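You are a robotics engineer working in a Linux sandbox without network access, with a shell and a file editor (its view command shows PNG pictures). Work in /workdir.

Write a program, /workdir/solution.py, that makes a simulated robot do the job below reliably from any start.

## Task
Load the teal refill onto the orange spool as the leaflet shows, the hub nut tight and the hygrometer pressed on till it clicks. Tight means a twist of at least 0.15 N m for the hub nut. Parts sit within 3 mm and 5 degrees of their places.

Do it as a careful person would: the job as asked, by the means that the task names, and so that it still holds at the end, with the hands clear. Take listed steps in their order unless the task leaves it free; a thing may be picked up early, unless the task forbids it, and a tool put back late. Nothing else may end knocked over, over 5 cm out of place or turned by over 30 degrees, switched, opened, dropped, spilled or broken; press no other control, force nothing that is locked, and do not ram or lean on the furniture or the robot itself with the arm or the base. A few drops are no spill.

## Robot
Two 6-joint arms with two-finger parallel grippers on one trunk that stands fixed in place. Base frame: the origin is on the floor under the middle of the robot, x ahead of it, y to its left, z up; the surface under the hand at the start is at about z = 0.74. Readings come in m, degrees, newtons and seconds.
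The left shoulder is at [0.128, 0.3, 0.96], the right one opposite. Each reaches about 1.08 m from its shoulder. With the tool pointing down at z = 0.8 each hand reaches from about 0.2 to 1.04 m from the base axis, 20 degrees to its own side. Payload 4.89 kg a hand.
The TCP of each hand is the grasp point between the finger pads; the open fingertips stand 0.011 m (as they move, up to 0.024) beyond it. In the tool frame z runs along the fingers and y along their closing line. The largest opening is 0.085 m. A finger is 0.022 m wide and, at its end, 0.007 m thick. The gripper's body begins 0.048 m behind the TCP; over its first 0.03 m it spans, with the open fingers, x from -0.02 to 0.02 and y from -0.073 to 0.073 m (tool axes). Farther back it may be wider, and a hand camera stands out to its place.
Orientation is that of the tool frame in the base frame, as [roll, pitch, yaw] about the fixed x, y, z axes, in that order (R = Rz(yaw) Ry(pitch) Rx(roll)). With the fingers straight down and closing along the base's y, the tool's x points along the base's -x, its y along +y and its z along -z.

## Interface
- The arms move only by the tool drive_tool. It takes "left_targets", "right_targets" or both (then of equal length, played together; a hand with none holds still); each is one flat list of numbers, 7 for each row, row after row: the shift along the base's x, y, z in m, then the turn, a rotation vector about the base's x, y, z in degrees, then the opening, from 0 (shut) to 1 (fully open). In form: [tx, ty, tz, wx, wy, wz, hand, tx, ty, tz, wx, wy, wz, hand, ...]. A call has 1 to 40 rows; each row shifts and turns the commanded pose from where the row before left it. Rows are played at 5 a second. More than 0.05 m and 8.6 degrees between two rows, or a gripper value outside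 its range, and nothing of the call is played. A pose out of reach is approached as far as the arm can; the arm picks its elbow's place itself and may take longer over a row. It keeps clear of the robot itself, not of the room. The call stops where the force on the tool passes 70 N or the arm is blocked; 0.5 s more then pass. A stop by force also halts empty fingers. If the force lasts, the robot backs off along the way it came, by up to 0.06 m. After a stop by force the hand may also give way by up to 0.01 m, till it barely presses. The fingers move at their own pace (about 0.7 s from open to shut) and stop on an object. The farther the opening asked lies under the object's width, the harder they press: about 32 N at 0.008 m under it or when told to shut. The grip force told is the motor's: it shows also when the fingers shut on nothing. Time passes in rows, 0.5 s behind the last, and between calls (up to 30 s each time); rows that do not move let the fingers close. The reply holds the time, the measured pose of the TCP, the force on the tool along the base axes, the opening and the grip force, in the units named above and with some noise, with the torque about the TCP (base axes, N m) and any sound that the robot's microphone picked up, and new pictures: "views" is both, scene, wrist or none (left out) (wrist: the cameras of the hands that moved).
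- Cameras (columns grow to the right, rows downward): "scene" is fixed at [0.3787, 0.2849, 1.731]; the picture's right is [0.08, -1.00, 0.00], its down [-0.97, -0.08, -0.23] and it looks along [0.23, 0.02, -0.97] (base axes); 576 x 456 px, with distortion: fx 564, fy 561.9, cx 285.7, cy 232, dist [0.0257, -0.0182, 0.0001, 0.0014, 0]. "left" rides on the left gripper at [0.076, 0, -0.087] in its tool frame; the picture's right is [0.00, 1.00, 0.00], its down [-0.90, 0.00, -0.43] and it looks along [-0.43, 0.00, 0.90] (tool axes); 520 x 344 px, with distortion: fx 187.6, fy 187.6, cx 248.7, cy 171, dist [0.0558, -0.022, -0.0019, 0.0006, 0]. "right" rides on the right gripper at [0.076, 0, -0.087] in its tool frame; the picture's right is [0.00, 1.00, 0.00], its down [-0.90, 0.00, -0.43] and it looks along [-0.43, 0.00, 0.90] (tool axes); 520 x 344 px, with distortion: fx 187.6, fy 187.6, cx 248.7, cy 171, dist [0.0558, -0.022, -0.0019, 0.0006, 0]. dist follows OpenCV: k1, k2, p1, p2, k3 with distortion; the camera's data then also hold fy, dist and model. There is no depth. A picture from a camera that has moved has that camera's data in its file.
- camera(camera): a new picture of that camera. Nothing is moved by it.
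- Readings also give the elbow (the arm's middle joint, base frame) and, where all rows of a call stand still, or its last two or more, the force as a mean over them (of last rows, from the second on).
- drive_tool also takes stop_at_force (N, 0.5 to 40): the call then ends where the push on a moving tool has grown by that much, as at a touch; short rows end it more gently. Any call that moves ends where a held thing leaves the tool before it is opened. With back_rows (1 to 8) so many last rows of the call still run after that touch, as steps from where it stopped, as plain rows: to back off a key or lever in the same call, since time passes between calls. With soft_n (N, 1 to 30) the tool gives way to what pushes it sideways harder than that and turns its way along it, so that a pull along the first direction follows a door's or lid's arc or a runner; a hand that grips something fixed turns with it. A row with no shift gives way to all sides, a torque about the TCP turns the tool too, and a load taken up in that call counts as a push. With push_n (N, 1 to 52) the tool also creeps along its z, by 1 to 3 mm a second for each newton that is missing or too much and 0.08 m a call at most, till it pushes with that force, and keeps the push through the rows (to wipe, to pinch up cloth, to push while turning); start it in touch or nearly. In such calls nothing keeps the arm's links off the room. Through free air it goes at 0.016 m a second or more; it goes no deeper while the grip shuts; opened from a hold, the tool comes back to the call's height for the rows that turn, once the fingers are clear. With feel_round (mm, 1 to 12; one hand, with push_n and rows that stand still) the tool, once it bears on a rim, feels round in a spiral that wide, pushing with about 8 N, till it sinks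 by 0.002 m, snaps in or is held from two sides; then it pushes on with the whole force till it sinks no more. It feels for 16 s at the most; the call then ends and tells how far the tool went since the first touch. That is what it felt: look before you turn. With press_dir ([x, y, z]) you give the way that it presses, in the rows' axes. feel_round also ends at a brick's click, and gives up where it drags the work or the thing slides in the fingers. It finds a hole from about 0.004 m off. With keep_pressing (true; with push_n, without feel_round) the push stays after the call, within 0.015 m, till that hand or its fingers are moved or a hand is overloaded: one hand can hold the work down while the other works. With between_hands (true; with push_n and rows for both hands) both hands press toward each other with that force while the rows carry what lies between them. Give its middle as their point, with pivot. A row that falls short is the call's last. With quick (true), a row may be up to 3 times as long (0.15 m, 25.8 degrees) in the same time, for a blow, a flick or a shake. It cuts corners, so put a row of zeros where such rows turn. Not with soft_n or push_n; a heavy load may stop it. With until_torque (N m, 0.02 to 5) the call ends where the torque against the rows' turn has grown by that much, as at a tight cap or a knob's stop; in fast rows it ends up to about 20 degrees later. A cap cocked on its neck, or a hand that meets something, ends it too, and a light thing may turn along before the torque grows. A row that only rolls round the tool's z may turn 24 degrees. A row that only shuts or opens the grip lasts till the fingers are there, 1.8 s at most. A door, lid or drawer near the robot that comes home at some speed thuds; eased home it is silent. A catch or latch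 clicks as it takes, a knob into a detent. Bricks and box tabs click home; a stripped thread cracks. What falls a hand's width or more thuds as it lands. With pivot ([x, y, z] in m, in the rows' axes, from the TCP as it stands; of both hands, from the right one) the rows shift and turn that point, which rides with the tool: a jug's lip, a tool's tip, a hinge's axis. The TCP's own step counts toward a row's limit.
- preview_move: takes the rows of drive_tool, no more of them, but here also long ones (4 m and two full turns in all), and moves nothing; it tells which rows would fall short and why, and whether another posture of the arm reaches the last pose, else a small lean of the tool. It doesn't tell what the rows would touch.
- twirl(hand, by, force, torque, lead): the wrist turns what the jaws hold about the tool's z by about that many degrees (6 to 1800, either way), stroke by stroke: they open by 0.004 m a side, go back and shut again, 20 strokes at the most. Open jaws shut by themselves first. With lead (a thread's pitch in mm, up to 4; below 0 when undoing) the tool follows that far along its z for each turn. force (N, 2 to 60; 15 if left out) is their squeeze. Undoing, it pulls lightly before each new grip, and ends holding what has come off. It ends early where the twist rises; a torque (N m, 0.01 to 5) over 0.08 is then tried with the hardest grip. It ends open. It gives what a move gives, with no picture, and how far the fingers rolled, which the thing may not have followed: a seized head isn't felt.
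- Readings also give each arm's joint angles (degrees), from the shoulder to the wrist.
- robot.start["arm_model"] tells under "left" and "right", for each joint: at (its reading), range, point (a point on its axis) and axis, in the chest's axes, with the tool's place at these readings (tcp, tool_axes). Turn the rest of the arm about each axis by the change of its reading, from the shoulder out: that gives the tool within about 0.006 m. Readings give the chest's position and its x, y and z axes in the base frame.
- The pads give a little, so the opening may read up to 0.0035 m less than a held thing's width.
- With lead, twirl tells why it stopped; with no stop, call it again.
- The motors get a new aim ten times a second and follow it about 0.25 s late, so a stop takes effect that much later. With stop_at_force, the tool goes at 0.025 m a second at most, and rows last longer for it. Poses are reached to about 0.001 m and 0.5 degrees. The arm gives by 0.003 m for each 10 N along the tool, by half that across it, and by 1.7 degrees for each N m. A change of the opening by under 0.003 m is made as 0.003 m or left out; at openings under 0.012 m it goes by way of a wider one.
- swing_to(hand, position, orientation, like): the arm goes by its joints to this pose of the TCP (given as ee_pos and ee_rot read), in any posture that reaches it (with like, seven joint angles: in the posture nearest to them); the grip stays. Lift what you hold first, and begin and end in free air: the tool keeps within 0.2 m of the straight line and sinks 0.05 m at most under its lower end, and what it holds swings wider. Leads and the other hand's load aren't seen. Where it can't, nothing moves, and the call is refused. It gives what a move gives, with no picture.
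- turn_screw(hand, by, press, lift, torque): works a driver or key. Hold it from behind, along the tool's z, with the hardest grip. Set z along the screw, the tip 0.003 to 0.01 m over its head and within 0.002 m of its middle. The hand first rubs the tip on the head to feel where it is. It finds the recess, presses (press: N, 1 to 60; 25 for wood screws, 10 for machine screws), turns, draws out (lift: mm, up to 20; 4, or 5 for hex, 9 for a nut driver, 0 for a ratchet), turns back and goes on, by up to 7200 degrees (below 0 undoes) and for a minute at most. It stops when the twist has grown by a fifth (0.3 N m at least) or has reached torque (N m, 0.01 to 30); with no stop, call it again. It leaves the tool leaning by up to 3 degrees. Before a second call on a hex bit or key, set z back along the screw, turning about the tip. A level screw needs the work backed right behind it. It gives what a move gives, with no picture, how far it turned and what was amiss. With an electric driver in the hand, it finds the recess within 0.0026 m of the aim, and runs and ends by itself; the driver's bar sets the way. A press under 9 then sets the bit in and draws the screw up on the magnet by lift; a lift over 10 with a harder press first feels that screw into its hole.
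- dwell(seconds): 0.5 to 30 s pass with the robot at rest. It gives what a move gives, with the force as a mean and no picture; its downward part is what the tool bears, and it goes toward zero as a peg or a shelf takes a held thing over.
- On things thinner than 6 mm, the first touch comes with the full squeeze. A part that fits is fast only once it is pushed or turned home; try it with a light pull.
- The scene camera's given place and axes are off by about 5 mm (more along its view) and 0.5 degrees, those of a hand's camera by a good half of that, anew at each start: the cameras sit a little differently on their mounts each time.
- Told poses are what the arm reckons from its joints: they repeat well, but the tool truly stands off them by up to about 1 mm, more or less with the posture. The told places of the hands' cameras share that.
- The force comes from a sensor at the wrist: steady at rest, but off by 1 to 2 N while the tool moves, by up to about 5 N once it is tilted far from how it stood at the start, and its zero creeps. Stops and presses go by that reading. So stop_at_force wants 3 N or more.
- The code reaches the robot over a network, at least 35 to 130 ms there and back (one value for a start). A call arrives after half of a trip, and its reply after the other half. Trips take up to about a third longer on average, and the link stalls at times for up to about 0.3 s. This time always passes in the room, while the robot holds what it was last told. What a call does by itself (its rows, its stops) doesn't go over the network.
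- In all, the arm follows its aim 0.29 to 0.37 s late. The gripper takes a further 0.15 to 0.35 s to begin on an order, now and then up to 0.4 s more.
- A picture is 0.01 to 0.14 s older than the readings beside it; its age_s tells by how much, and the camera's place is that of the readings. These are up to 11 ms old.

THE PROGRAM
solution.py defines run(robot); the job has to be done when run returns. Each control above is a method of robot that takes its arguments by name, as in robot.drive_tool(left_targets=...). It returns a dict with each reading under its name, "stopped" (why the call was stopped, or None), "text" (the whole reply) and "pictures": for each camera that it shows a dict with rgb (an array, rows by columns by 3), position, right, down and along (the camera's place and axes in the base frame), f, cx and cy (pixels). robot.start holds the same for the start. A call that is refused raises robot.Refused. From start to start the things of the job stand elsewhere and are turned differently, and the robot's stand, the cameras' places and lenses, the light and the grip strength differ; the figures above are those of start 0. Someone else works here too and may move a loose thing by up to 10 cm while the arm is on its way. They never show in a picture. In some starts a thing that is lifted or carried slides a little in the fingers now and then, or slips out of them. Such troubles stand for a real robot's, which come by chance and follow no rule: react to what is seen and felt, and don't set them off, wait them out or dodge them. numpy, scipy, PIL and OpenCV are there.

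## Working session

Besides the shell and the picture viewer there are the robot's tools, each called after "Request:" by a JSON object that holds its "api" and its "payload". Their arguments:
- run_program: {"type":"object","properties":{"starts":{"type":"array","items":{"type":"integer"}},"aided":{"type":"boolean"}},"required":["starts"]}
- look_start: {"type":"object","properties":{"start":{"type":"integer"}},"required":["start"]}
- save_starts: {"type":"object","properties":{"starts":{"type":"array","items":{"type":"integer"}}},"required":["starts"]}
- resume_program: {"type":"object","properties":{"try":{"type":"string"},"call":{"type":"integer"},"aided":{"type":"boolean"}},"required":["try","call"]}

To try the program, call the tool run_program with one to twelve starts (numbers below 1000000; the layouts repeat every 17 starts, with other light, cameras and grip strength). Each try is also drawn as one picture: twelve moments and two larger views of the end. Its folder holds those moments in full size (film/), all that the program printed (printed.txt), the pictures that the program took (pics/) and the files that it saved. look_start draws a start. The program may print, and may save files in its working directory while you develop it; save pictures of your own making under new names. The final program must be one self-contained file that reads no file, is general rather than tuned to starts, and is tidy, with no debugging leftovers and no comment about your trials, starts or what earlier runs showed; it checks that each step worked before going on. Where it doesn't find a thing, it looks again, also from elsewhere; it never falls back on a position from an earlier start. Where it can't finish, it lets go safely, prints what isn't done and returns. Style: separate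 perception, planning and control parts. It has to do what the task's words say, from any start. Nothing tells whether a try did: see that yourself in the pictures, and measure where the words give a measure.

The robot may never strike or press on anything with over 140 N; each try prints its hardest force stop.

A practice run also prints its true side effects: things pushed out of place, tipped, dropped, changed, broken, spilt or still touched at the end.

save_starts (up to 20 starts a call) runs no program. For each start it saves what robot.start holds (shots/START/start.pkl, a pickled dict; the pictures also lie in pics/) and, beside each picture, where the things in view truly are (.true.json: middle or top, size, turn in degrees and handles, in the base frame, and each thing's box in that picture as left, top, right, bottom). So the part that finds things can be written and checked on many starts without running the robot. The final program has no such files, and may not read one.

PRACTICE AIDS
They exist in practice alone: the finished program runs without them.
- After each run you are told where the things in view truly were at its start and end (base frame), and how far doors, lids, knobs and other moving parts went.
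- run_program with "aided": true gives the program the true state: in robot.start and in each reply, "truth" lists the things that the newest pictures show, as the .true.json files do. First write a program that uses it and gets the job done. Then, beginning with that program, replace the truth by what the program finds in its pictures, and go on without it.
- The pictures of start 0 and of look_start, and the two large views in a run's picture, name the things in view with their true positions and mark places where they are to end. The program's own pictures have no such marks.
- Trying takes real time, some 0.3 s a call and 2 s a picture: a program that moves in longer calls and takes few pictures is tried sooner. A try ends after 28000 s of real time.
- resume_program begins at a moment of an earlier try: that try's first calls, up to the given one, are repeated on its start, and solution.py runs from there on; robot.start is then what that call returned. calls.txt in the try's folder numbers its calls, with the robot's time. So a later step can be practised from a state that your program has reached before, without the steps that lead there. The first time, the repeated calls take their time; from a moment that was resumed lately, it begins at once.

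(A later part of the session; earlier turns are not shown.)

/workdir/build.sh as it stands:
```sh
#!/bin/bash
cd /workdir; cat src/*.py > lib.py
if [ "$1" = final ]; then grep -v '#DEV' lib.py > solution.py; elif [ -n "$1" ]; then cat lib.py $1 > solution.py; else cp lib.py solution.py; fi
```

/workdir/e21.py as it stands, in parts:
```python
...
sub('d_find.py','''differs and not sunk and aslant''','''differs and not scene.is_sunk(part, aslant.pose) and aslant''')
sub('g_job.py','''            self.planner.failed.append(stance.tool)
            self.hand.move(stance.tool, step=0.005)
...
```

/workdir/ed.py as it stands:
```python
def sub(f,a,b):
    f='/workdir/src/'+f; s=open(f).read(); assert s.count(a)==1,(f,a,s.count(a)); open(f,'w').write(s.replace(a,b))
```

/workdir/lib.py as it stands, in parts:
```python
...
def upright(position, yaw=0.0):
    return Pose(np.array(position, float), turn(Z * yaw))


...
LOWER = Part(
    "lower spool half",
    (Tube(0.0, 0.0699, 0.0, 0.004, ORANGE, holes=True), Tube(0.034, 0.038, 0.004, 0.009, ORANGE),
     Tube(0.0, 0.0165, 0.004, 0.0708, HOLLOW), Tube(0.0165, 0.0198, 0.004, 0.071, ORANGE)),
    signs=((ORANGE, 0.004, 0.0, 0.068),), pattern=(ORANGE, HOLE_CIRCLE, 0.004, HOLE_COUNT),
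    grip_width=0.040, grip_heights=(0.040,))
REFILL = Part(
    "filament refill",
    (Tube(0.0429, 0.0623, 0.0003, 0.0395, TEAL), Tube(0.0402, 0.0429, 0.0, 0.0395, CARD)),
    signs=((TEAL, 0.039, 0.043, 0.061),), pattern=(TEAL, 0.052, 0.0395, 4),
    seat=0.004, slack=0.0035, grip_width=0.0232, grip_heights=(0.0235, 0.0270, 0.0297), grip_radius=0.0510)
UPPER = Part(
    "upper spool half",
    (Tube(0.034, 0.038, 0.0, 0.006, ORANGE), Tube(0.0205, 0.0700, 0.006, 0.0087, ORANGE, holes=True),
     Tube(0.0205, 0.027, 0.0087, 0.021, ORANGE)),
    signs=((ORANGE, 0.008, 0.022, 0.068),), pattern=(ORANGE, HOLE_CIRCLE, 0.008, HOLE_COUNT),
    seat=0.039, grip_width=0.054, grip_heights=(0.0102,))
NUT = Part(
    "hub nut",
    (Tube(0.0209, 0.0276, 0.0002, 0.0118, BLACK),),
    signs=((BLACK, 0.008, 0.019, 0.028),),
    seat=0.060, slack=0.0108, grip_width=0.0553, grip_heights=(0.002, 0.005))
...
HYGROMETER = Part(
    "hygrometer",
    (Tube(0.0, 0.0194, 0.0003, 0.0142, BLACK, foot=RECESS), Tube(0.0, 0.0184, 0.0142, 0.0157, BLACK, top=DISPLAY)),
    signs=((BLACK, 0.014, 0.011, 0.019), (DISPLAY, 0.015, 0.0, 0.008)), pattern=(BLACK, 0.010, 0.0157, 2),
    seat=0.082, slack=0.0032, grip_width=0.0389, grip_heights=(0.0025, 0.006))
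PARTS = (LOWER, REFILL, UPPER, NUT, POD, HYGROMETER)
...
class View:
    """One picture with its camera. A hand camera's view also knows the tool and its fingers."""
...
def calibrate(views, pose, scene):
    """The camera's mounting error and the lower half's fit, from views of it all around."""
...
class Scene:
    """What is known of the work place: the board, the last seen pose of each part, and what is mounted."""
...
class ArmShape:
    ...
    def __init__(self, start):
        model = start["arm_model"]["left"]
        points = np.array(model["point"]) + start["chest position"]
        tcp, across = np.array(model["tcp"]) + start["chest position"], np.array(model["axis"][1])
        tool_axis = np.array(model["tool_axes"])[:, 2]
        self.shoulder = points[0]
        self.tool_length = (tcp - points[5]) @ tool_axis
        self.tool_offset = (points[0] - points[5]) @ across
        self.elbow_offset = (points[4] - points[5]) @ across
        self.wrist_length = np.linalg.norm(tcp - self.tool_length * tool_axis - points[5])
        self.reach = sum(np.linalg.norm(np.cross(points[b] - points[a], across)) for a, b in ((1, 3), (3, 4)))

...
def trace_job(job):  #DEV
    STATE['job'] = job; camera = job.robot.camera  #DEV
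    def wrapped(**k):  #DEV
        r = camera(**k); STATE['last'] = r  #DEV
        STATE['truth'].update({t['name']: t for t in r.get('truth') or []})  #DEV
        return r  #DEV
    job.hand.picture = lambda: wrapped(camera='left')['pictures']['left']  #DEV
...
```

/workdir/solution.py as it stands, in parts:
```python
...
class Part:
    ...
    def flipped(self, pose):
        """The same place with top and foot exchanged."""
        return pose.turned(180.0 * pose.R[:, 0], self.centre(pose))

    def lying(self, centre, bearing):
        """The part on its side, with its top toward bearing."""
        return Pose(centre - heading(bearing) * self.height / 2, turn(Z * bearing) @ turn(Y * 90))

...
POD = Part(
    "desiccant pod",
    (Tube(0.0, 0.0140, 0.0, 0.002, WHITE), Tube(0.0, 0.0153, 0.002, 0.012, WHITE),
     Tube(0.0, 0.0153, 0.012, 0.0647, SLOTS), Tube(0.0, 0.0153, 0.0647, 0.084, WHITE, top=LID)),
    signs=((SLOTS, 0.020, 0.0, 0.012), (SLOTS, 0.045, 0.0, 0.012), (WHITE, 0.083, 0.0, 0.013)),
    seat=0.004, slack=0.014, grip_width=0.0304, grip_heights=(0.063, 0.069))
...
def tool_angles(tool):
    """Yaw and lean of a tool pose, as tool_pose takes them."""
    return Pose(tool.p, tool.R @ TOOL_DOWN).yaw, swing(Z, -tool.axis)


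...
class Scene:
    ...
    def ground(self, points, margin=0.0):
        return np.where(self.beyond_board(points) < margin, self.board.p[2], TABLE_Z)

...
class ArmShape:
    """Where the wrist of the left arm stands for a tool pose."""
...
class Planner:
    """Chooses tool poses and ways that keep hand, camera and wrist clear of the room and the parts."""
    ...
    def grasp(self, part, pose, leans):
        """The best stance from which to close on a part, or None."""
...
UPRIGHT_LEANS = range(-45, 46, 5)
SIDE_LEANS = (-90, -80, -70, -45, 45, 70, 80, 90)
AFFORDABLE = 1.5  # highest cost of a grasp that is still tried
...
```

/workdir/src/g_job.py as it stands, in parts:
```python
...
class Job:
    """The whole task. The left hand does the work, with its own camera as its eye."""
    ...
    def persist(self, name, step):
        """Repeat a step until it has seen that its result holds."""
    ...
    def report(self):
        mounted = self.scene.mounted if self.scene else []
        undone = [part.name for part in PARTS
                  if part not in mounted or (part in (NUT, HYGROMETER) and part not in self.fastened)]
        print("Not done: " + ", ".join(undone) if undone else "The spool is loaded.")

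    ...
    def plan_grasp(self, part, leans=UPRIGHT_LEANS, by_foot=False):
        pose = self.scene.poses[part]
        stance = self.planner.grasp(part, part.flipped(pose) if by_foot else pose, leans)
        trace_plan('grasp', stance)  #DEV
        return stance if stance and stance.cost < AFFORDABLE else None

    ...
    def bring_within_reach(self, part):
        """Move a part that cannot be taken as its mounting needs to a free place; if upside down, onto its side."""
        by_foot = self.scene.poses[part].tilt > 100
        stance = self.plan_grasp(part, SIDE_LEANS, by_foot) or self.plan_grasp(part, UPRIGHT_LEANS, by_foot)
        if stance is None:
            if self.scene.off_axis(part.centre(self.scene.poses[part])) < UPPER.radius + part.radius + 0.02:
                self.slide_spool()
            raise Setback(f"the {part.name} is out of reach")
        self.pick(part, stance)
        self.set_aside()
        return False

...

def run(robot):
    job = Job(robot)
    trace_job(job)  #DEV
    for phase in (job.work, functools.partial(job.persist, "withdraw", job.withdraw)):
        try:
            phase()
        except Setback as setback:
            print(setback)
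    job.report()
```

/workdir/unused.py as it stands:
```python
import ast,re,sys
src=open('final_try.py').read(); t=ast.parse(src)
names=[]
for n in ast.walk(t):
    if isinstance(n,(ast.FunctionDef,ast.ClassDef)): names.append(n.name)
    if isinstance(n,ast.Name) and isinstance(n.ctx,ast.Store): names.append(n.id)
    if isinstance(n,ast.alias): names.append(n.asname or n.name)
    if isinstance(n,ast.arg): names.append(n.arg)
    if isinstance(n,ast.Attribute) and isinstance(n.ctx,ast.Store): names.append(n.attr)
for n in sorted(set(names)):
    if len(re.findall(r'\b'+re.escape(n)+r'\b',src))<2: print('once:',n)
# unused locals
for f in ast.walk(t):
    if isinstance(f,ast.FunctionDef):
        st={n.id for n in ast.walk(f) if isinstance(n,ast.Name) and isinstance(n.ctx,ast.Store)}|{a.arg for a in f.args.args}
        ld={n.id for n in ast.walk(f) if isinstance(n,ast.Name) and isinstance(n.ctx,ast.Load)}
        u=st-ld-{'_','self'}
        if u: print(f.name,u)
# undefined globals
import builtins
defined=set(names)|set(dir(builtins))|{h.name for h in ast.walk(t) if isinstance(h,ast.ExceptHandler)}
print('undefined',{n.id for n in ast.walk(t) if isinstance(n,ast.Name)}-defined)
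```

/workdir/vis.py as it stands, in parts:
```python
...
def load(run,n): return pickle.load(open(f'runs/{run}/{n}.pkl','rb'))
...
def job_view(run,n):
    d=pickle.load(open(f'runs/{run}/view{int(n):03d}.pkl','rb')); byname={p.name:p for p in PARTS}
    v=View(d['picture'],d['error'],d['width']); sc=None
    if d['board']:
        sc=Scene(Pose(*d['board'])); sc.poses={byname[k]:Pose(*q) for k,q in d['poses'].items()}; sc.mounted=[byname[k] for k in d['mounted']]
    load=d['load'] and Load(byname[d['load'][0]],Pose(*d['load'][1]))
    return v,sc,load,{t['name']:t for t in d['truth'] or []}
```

View /workdir/v/x.png

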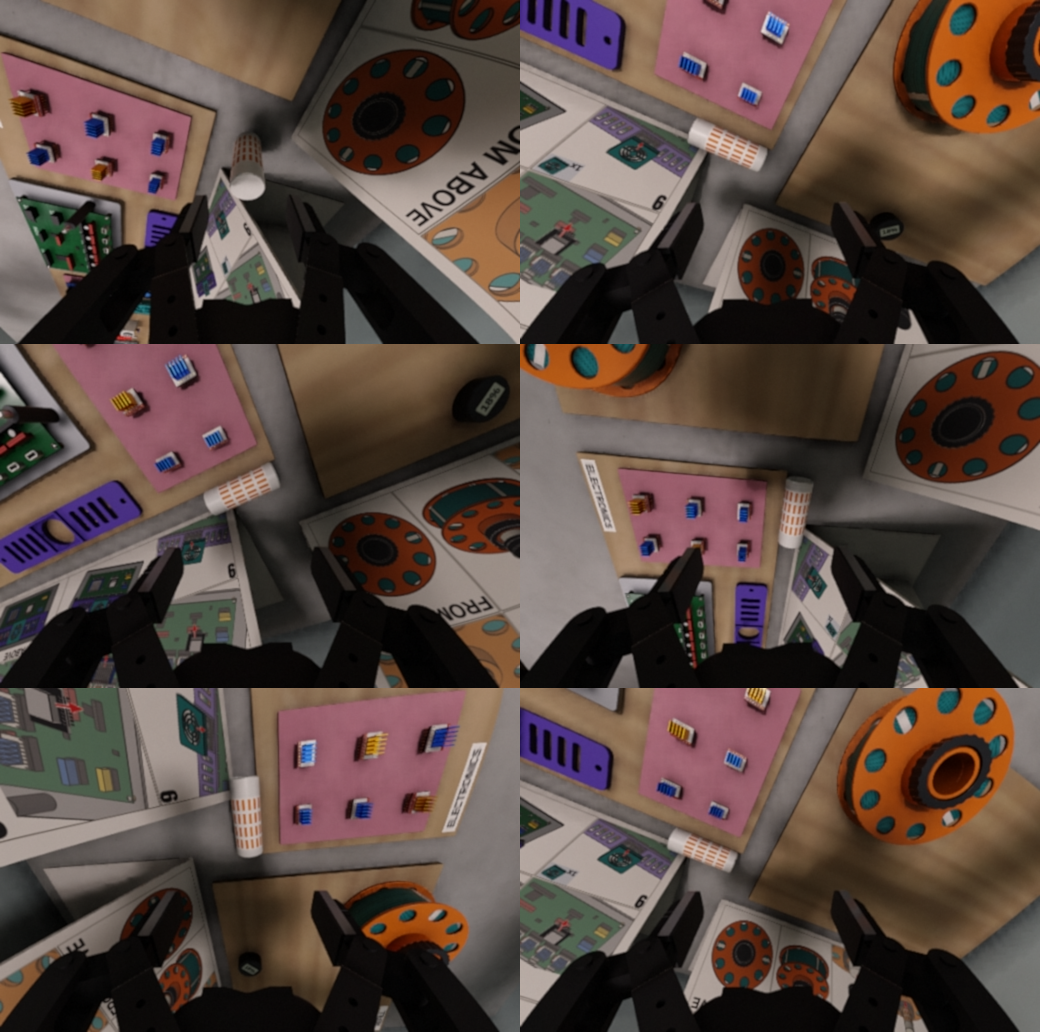

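```bash
cd /workdir && ./build.sh && cp final_v1.py solution.py && cat > t47.py <<'E'
from vis import *
import sys,time
v,sc,_,_=job_view('034_start1098',35)
start=pickle.load(open('shots/1098/start.pkl','rb'))
sc.poses.pop(POD,None)
pl=Planner(sc,ArmShape(start))
print(sc.board.p,sc.board.yaw,[p.name for p in sc.poses])
def opts(pose):
    out=[]
    for foot,leans in ((0,UPRIGHT_LEANS),(0,SIDE_LEANS),(1,SIDE_LEANS),(1,UPRIGHT_LEANS)):
        s=pl.grasp(POD,POD.flipped(pose) if foot else pose,leans)
        out.append(s)
    return out
pose=POD.lying(np.array([0.747,0.13,0.7555]),-90)
for s in opts(pose):
    print(s and (s.tool.p.round(3),round(tool_angles(s.tool)[0]),np.round(tool_angles(s.tool)[1]),round(s.opening,3),round(s.cost,2)))
if len(sys.argv)>1:
  rng=np.random.default_rng(0); t=time.time()
  for x in (0.79,0.76,0.73,0.70,0.67):
    row=[]
    for y in (0.22,0.19,0.16,0.13,0.10):
        a=b=0
        for bearing in range(0,360,45):
            c=np.array([x,y,0]); c[2]=float(sc.ground(c,0.005))+POD.radius+(0.009 if x<0.73 and y<0.185 else 0)
            pose=POD.lying(c,bearing); ok=[s is not None and s.cost<AFFORDABLE for s in opts(pose)]
            a+=any(ok[:2]); b+=any(ok)
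        row.append(f'{a}/{b}')
    print(x,row,round(time.time()-t),flush=True)
E
timeout 560 python3 t47.py 1
```

```text
[0.654 0.421 0.749] 0.0 ['lower spool half', 'hygrometer', 'filament refill', 'upper spool half', 'hub nut']
(array([0.745, 0.084, 0.769]), -86, array([45., -8.,  0.]), 0.044, np.float64(6.25))
(array([0.747, 0.144, 0.771]), -90, array([0., 0., 0.]), 0.054, np.float64(1.84))
(array([0.747, 0.176, 0.77 ]), 90, array([-45.,  -0.,   0.]), 0.054, np.float64(1.02))
(array([0.747, 0.176, 0.77 ]), 90, array([-45.,  -0.,   0.]), 0.054, np.float64(1.02))
0.79 ['8/8', '3/6', '5/6', '1/2', '0/0'] 68
0.76 ['8/8', '3/6', '5/6', '2/4', '0/0'] 140
0.73 ['8/8', '6/8', '8/8', '6/6', '4/4'] 211
0.7 ['8/8', '7/8', '8/8', '8/8', '8/8'] 276
0.67 ['8/8', '7/8', '8/8', '8/8', '8/8'] 337
```

```bash
cd /workdir && cat > e22.py <<'E'
from ed import sub
sub('g_job.py','''        by_foot = self.scene.poses[part].tilt > 100
        stance = self.plan_grasp(part, SIDE_LEANS, by_foot) or self.plan_grasp(part, UPRIGHT_LEANS, by_foot)
        if stance is None:
''','''        inverted = self.scene.poses[part].tilt > 100
        ways = itertools.product((inverted, not inverted), (SIDE_LEANS, UPRIGHT_LEANS))
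        stance = next(filter(None, (self.plan_grasp(part, leans, by_foot) for by_foot, leans in ways)), None)
        if stance is None:
''')
E
python3 e22.py && ./build.sh && cat > t48.py <<'E'
from vis import *
import json
from PIL import Image
def pic(n):
    d=json.load(open(f'runs/037_start214/pics/{n}_left.json')); d['rgb']=np.asarray(Image.open(f'runs/037_start214/pics/{n}_left.png').convert('RGB')); return d
sc=Scene(upright([0.653,0.42,0.749]))
views=[View(pic(n),None,0.0852) for n in ('016','018','021')]
err,fit=calibrate(views,upright([0.557,0.303,0.749],141),sc)
print(err.tolist(),fit.quality,fit.pose.p)
s=pickle.load(open('shots/1098/start.pkl','rb'))
arm={'arm_model':{'left':json.loads(json.dumps(s['arm_model']['left'],default=lambda a:a.tolist()))},'chest position':list(map(float,s['chest position']))}
open('x214.py','w').write(f'''
def run(robot):
    job = Job(robot); trace_job(job)
    sc = job.scene = Scene(upright([0.653,0.42,0.749])); job.planner = Planner(sc, ArmShape({arm!r}))
    job.mount_error = np.array({err.tolist()!r})
    for part, yaw in ((LOWER,138+90),(REFILL,66+90),(UPPER,67+90),(NUT,0)):
        sc.poses[part] = upright([0.562,0.304,0.749+part.seat], yaw); sc.mounted.append(part)
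    sc.poses[HYGROMETER] = upright([0.765,0.371,0.749],135)
    sc.poses[POD] = upright([0.75,0.18,0.749]); sc.fallen.add(POD); job.fastened.add(NUT)
    def work():
        for part in PARTS[4:]: job.persist(f"mount the {{part.name}}", functools.partial(job.mount, part))
    for phase in (work, functools.partial(job.persist, "withdraw", job.withdraw)):
        try: phase()
        except Setback as s: print(s)
    job.report()
''')
E
python3 t48.py && ./build.sh x214.py
```

```text
[0.001736373757245208, -0.0026004743014238396, -0.003517527560268872, -0.28751338576225766, 0.15859652177092248, 0.055105782824012225] 0.792172780657088 [0.55796963 0.30305566 0.74899362]
```

Request:
{"api": "resume_program", "payload": {"try": "037_start214", "call": 112}}

```text
start 214: the program ran to its end; ended at 505 s after 90 calls; force stops 0; side effects: none; picture: runs/038_start214/film.png
truly, at the start (base frame, m): lower spool half middle [0.557, 0.303, 0.784], turned 141.0 degrees; filament refill middle [0.524, 0.488, 0.769], turned 83.0 degrees; upper spool half middle [0.71, 0.559, 0.759], turned 117.0 degrees; desiccant pod middle [0.777, 0.152, 0.782], turned -3.0 degrees; hub nut middle [0.762, 0.237, 0.755], turned 0.0 degrees; hygrometer middle [0.765, 0.371, 0.757], turned 135.0 degrees; axis driver middle [0.57, 0.074, 0.766], turned 90.0 degrees; extruder driver middle [0.628, 0.074, 0.766], turned -90.0 degrees; extruder driver middle [0.57, 0.13, 0.766], turned -90.0 degrees; axis driver middle [0.628, 0.13, 0.766], turned 90.0 degrees; axis driver middle [0.686, 0.074, 0.766], turned -90.0 degrees; axis driver middle [0.686, 0.13, 0.766], turned -90.0 degrees; control board middle [0.576, -0.102, 0.776], turned -90.0 degrees; electronics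 board middle [0.618, -0.102, 0.749], turned -90.0 degrees; fan bridge middle [0.7, -0.102, 0.755], turned -90.0 degrees; control board leaflet middle [0.852, -0.102, 0.873], turned -90.0 degrees
truly, at the end (base frame, m): lower spool half middle [0.563, 0.304, 0.784], turned 138.0 degrees; filament refill middle [0.564, 0.304, 0.773], turned 66.0 degrees; upper spool half middle [0.564, 0.304, 0.798], turned 67.0 degrees; desiccant pod middle [0.564, 0.304, 0.795], turned 129.0 degrees; hub nut middle [0.563, 0.304, 0.815], turned -46.0 degrees; hygrometer middle [0.564, 0.304, 0.839], turned 124.0 degrees; spool board middle [0.653, 0.42, 0.744], turned -90.0 degrees; extruder driver middle [0.57, 0.13, 0.766], turned -90.0 degrees; axis driver middle [0.628, 0.13, 0.766], turned 90.0 degrees; computer module middle [0.56, -0.274, 0.765], turned -90.0 degrees; axis driver middle [0.686, 0.13, 0.766], turned -90.0 degrees; radio module middle [0.56, -0.348, 0.763], turned -90.0 degrees; axis driver middle [0.57, 0.074, 0.766], turned 90.0 degrees; extruder driver middle [0.628, 0.074, 0.766], turned -90.0 degrees; blade fuse middle [0.62, -0.252, 0.761], turned -90.0 degrees; blade fuse middle [0.62, -0.307, 0.761], turned -90.0 degrees
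The spool is loaded.
```

```bash
cd /workdir && cp final_v1.py solution.py; cut -c1-175 runs/038_start214/trace.txt | sed -n 1,62p
```

```text
    279.9 l [0.7231, 0.1934, 0.9107] y-25 l0.0 F [-0.1, 0.1, 0.0] T 0.01 w 0.0847 0.1 
    282.9 l [0.7231, 0.1671, 0.9108] y25 l0.1 F [0.7, 0.4, -0.3] T 0.0 w 0.0847 0.1 
[2] locate desiccant pod q0.18 n215 c[0.7491 0.1736 0.7553] tilt 90.0 yaw -91
[2] near desiccant pod q0.68 n100 c[0.7484 0.1317 0.7553] tilt 90.0 yaw -90
    300.2 l [0.7373, 0.1765, 0.8767] y25 l0.1 F [0.0, 0.2, 0.4] T 0.01 w 0.0847 0.1 
    303.2 l [0.7616, 0.1326, 0.8766] y-25 l0.1 F [0.0, 0.6, 0.2] T 0.0 w 0.0847 0.2 
[4] locate desiccant pod q0.72 n246 c[0.7481 0.1319 0.7553] tilt 90.0 yaw -90
    307.1 l [0.7123, 0.1458, 0.8765] y-85 l0.2 F [0.5, -0.5, 0.1] T 0.0 w 0.0847 0.0 
    315.9 l [0.7498, 0.1616, 0.8766] y85 l0.1 F [0.1, 0.0, 0.2] T 0.0 w 0.0847 0.0 
[6] locate desiccant pod q0.66 n470 c[0.7479 0.132  0.7553] tilt 90.0 yaw -90
grasp [0.7477 0.0862 0.7694] y-90 l45 o0.054 c6.77
grasp [0.7479 0.146  0.7703] y-90 l0 o0.054 c1.68
grasp [0.7477 0.0862 0.7694] y-90 l45 o0.054 c6.77
grasp [0.748  0.1777 0.7694] y90 l45 o0.054 c1.04
    323.2 l [0.7491, 0.2103, 0.8005] y90 l45.1 F [-1.1, -1.3, 0.1] T 0.16 w 0.0548 0.0 
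    326.7 l [0.7475, 0.1783, 0.7712] y90 l44.6 F [-1.8, -1.0, -0.2] T 0.23 w 0.0548 0.0 {'stop_at_force': 4.0} TOUCH
    328.9 l [0.7476, 0.1802, 0.7738] y90 l44.7 F [-2.8, 1.3, 6.4] T 0.18 w 0.0308 41.7 
    331.0 l [0.7448, 0.1864, 0.7907] y90 l44.6 F [-1.7, -1.3, -0.9] T 0.19 w 0.0308 41.8 
release [0.6633 0.4235 0.7828] y-20 l45 o0.050 c0.22
    341.1 l [0.6637, 0.4233, 0.8079] y-20 l44.5 F [0.9, -0.6, 0.4] T 0.02 w 0.0308 42.0 
[8] held desiccant pod q0.78 n138 c[0.6174 0.4406 0.79  ] tilt 90.2 yaw 160 vs exp [-0.5  0.3  0.5] 0.0 firm/slid 0.78/0.79
release [0.6638 0.4232 0.7823] y-20 l45 o0.050 c0.00
    343.5 l [0.664, 0.4235, 0.7977] y-20 l45.0 F [0.7, -0.2, 0.0] T 0.04 w 0.0308 41.5 
    346.2 l [0.6641, 0.4235, 0.7818] y-20 l45.0 F [1.0, -0.1, 1.5] T 0.07 w 0.0308 41.8 {'stop_at_force': 4.0} TOUCH
    347.7 l [0.664, 0.4234, 0.7818] y-20 l45.1 F [0.9, -0.4, 0.7] T 0.03 w 0.0499 0.1 
    350.0 l [0.6641, 0.4234, 0.8119] y-20 l45.0 F [0.4, -0.5, 0.3] T -0.01 w 0.0499 0.0 {'stop_at_force': 10.0}
    353.2 l [0.645, 0.4278, 0.8843] y-25 l0.1 F [0.6, -0.7, 0.0] T -0.01 w 0.0851 0.1 
    356.2 l [0.6393, 0.445, 0.8839] y25 l0.2 F [0.0, -0.8, 0.1] T -0.01 w 0.0851 0.0 
[10] locate desiccant pod q0.92 n231 c[0.6192 0.4431 0.7643] tilt 90.0 yaw 160
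    359.9 l [0.6089, 0.4467, 0.8842] y85 l0.3 F [0.6, -0.5, -0.3] T 0.0 w 0.0851 0.1 
    365.9 l [0.6225, 0.4139, 0.8842] y-85 l0.2 F [0.0, -0.1, 0.0] T 0.0 w 0.0851 0.1 
[12] locate desiccant pod q0.86 n483 c[0.6195 0.443  0.7642] tilt 90.0 yaw 160
grasp 
grasp [0.6327 0.4383 0.7792] y-20 l0 o0.054 c0.02
    371.5 l [0.6323, 0.4383, 0.8235] y-20 l0.2 F [0.3, -0.6, 0.0] T 0.01 w 0.0539 0.1 
    374.7 l [0.6326, 0.4381, 0.7796] y-20 l0.3 F [0.2, 0.7, 0.2] T 0.01 w 0.0539 0.0 {'stop_at_force': 4.0}
    376.5 l [0.6325, 0.4381, 0.7795] y-20 l0.3 F [0.3, 0.3, -0.1] T 0.0 w 0.0299 41.8 
    378.6 l [0.6324, 0.438, 0.7991] y-20 l0.3 F [0.0, -0.1, -1.5] T -0.01 w 0.0299 42.6 
release [0.6611 0.437  0.7796] y120 l0 o0.050 c0.28
    392.4 l [0.6613, 0.4361, 0.8045] y120 l0.0 F [0.2, 0.1, -0.4] T 0.01 w 0.0299 41.7 
[14] held desiccant pod q0.70 n159 c[0.6676 0.4237 0.7893] tilt 89.9 yaw -60 vs exp [-0.2 -0.6 -0. ] 0.2 firm/slid 0.70/0.85
release [0.6612 0.4377 0.7796] y120 l0 o0.050 c0.00
    394.3 l [0.6608, 0.4383, 0.7947] y120 l0.0 F [0.6, -0.4, 0.0] T 0.01 w 0.0299 41.9 
    396.6 l [0.6613, 0.4382, 0.783] y120 l0.0 F [0.0, 0.0, 0.7] T 0.02 w 0.0299 41.9 {'stop_at_force': 4.0} TOUCH
    398.3 l [0.6613, 0.4381, 0.783] y120 l0.4 F [0.3, -0.3, 0.2] T 0.01 w 0.0508 0.1 
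    400.6 l [0.6613, 0.438, 0.8131] y120 l0.4 F [0.1, -0.8, -0.3] T -0.01 w 0.0508 0.0 {'stop_at_force': 10.0}
    404.8 l [0.6944, 0.4377, 0.8849] y25 l0.1 F [-0.2, -0.3, -0.3] T -0.01 w 0.0851 0.0 
    407.8 l [0.6953, 0.4125, 0.8841] y-25 l0.4 F [-0.1, 0.2, -0.2] T 0.0 w 0.0851 0.1 
[16] locate desiccant pod q0.85 n257 c[0.6676 0.4271 0.7642] tilt 90.0 yaw -60
    411.4 l [0.6704, 0.3976, 0.8841] y-85 l0.1 F [0.4, -0.4, 0.1] T 0.0 w 0.0851 0.1 
    417.4 l [0.6575, 0.4433, 0.8847] y85 l0.1 F [0.1, -0.9, -0.1] T 0.01 w 0.0851 0.1 
[18] locate desiccant pod q0.80 n483 c[0.6676 0.4271 0.7642] tilt 90.0 yaw -60
grasp [0.6908 0.3876 0.7783] y-60 l45 o0.054 c0.60
    425.8 l [0.7078, 0.3593, 0.8109] y-59 l44.9 F [1.7, 0.5, 0.9] T 0.2 w 0.0543 0.0 
    429.0 l [0.6905, 0.3886, 0.7784] y-60 l45.2 F [1.5, 0.1, 1.0] T 0.16 w 0.0543 0.1 {'stop_at_force': 4.0}
    430.6 l [0.6906, 0.3884, 0.7785] y-60 l45.2 F [1.8, -0.2, 0.8] T 0.14 w 0.0304 41.8 
    432.7 l [0.6906, 0.3882, 0.7983] y-60 l45.1 F [1.6, 0.2, -0.7] T 0.15 w 0.0304 42.0 
    438.9 l [0.5448, 0.3536, 0.9461] y3 l44.8 F [0.8, -0.2, -0.6] T 0.02 w 0.0304 41.3 
[20] held desiccant pod q0.74 n150 c[0.5592 0.3548 0.9018] tilt 0.4 yaw 3 vs exp [0.  0.1 0.1] 0.1 firm/slid 0.74/0.79
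[20] spool lower spool half q0.55 n319 c[0.5631 0.3043 0.7845] tilt 0.0 yaw -114
release [0.5488 0.303  0.8399] y5 l45 o0.050 c0.01
    441.9 l [0.5486, 0.3035, 0.916] y5 l44.7 F [0.6, -0.1, -0.4] T 0.02 w 0.0304 41.4 
```

```bash
cd /workdir; rm -rf bak38 && cp -r src bak38 && ./build.sh final && cp solution.py final_try.py && cp solution.py final_v2.py && python3 unused.py; awk 'length>120' solution.py | wc -l; grep -c -i "DEV\|trace\|truth\|pickle" solution.py; diff final_v1.py solution.py; tail -12 solution.py
```

```text
once: __matmul__
undefined set()
0
0
1794,1795c1794,1796
<         by_foot = self.scene.poses[part].tilt > 100
<         stance = self.plan_grasp(part, SIDE_LEANS, by_foot) or self.plan_grasp(part, UPRIGHT_LEANS, by_foot)
---
>         inverted = self.scene.poses[part].tilt > 100
>         ways = itertools.product((inverted, not inverted), (SIDE_LEANS, UPRIGHT_LEANS))
>         stance = next(filter(None, (self.plan_grasp(part, leans, by_foot) for by_foot, leans in ways)), None)
            self.fastened.add(HYGROMETER)
        self.hand.move(tool_pose(top + Z * 0.03), step=0.01)


def run(robot):
    job = Job(robot)
    for phase in (job.work, functools.partial(job.persist, "withdraw", job.withdraw)):
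        try:
            phase()
        except Setback as setback:
            print(setback)
    job.report()
```

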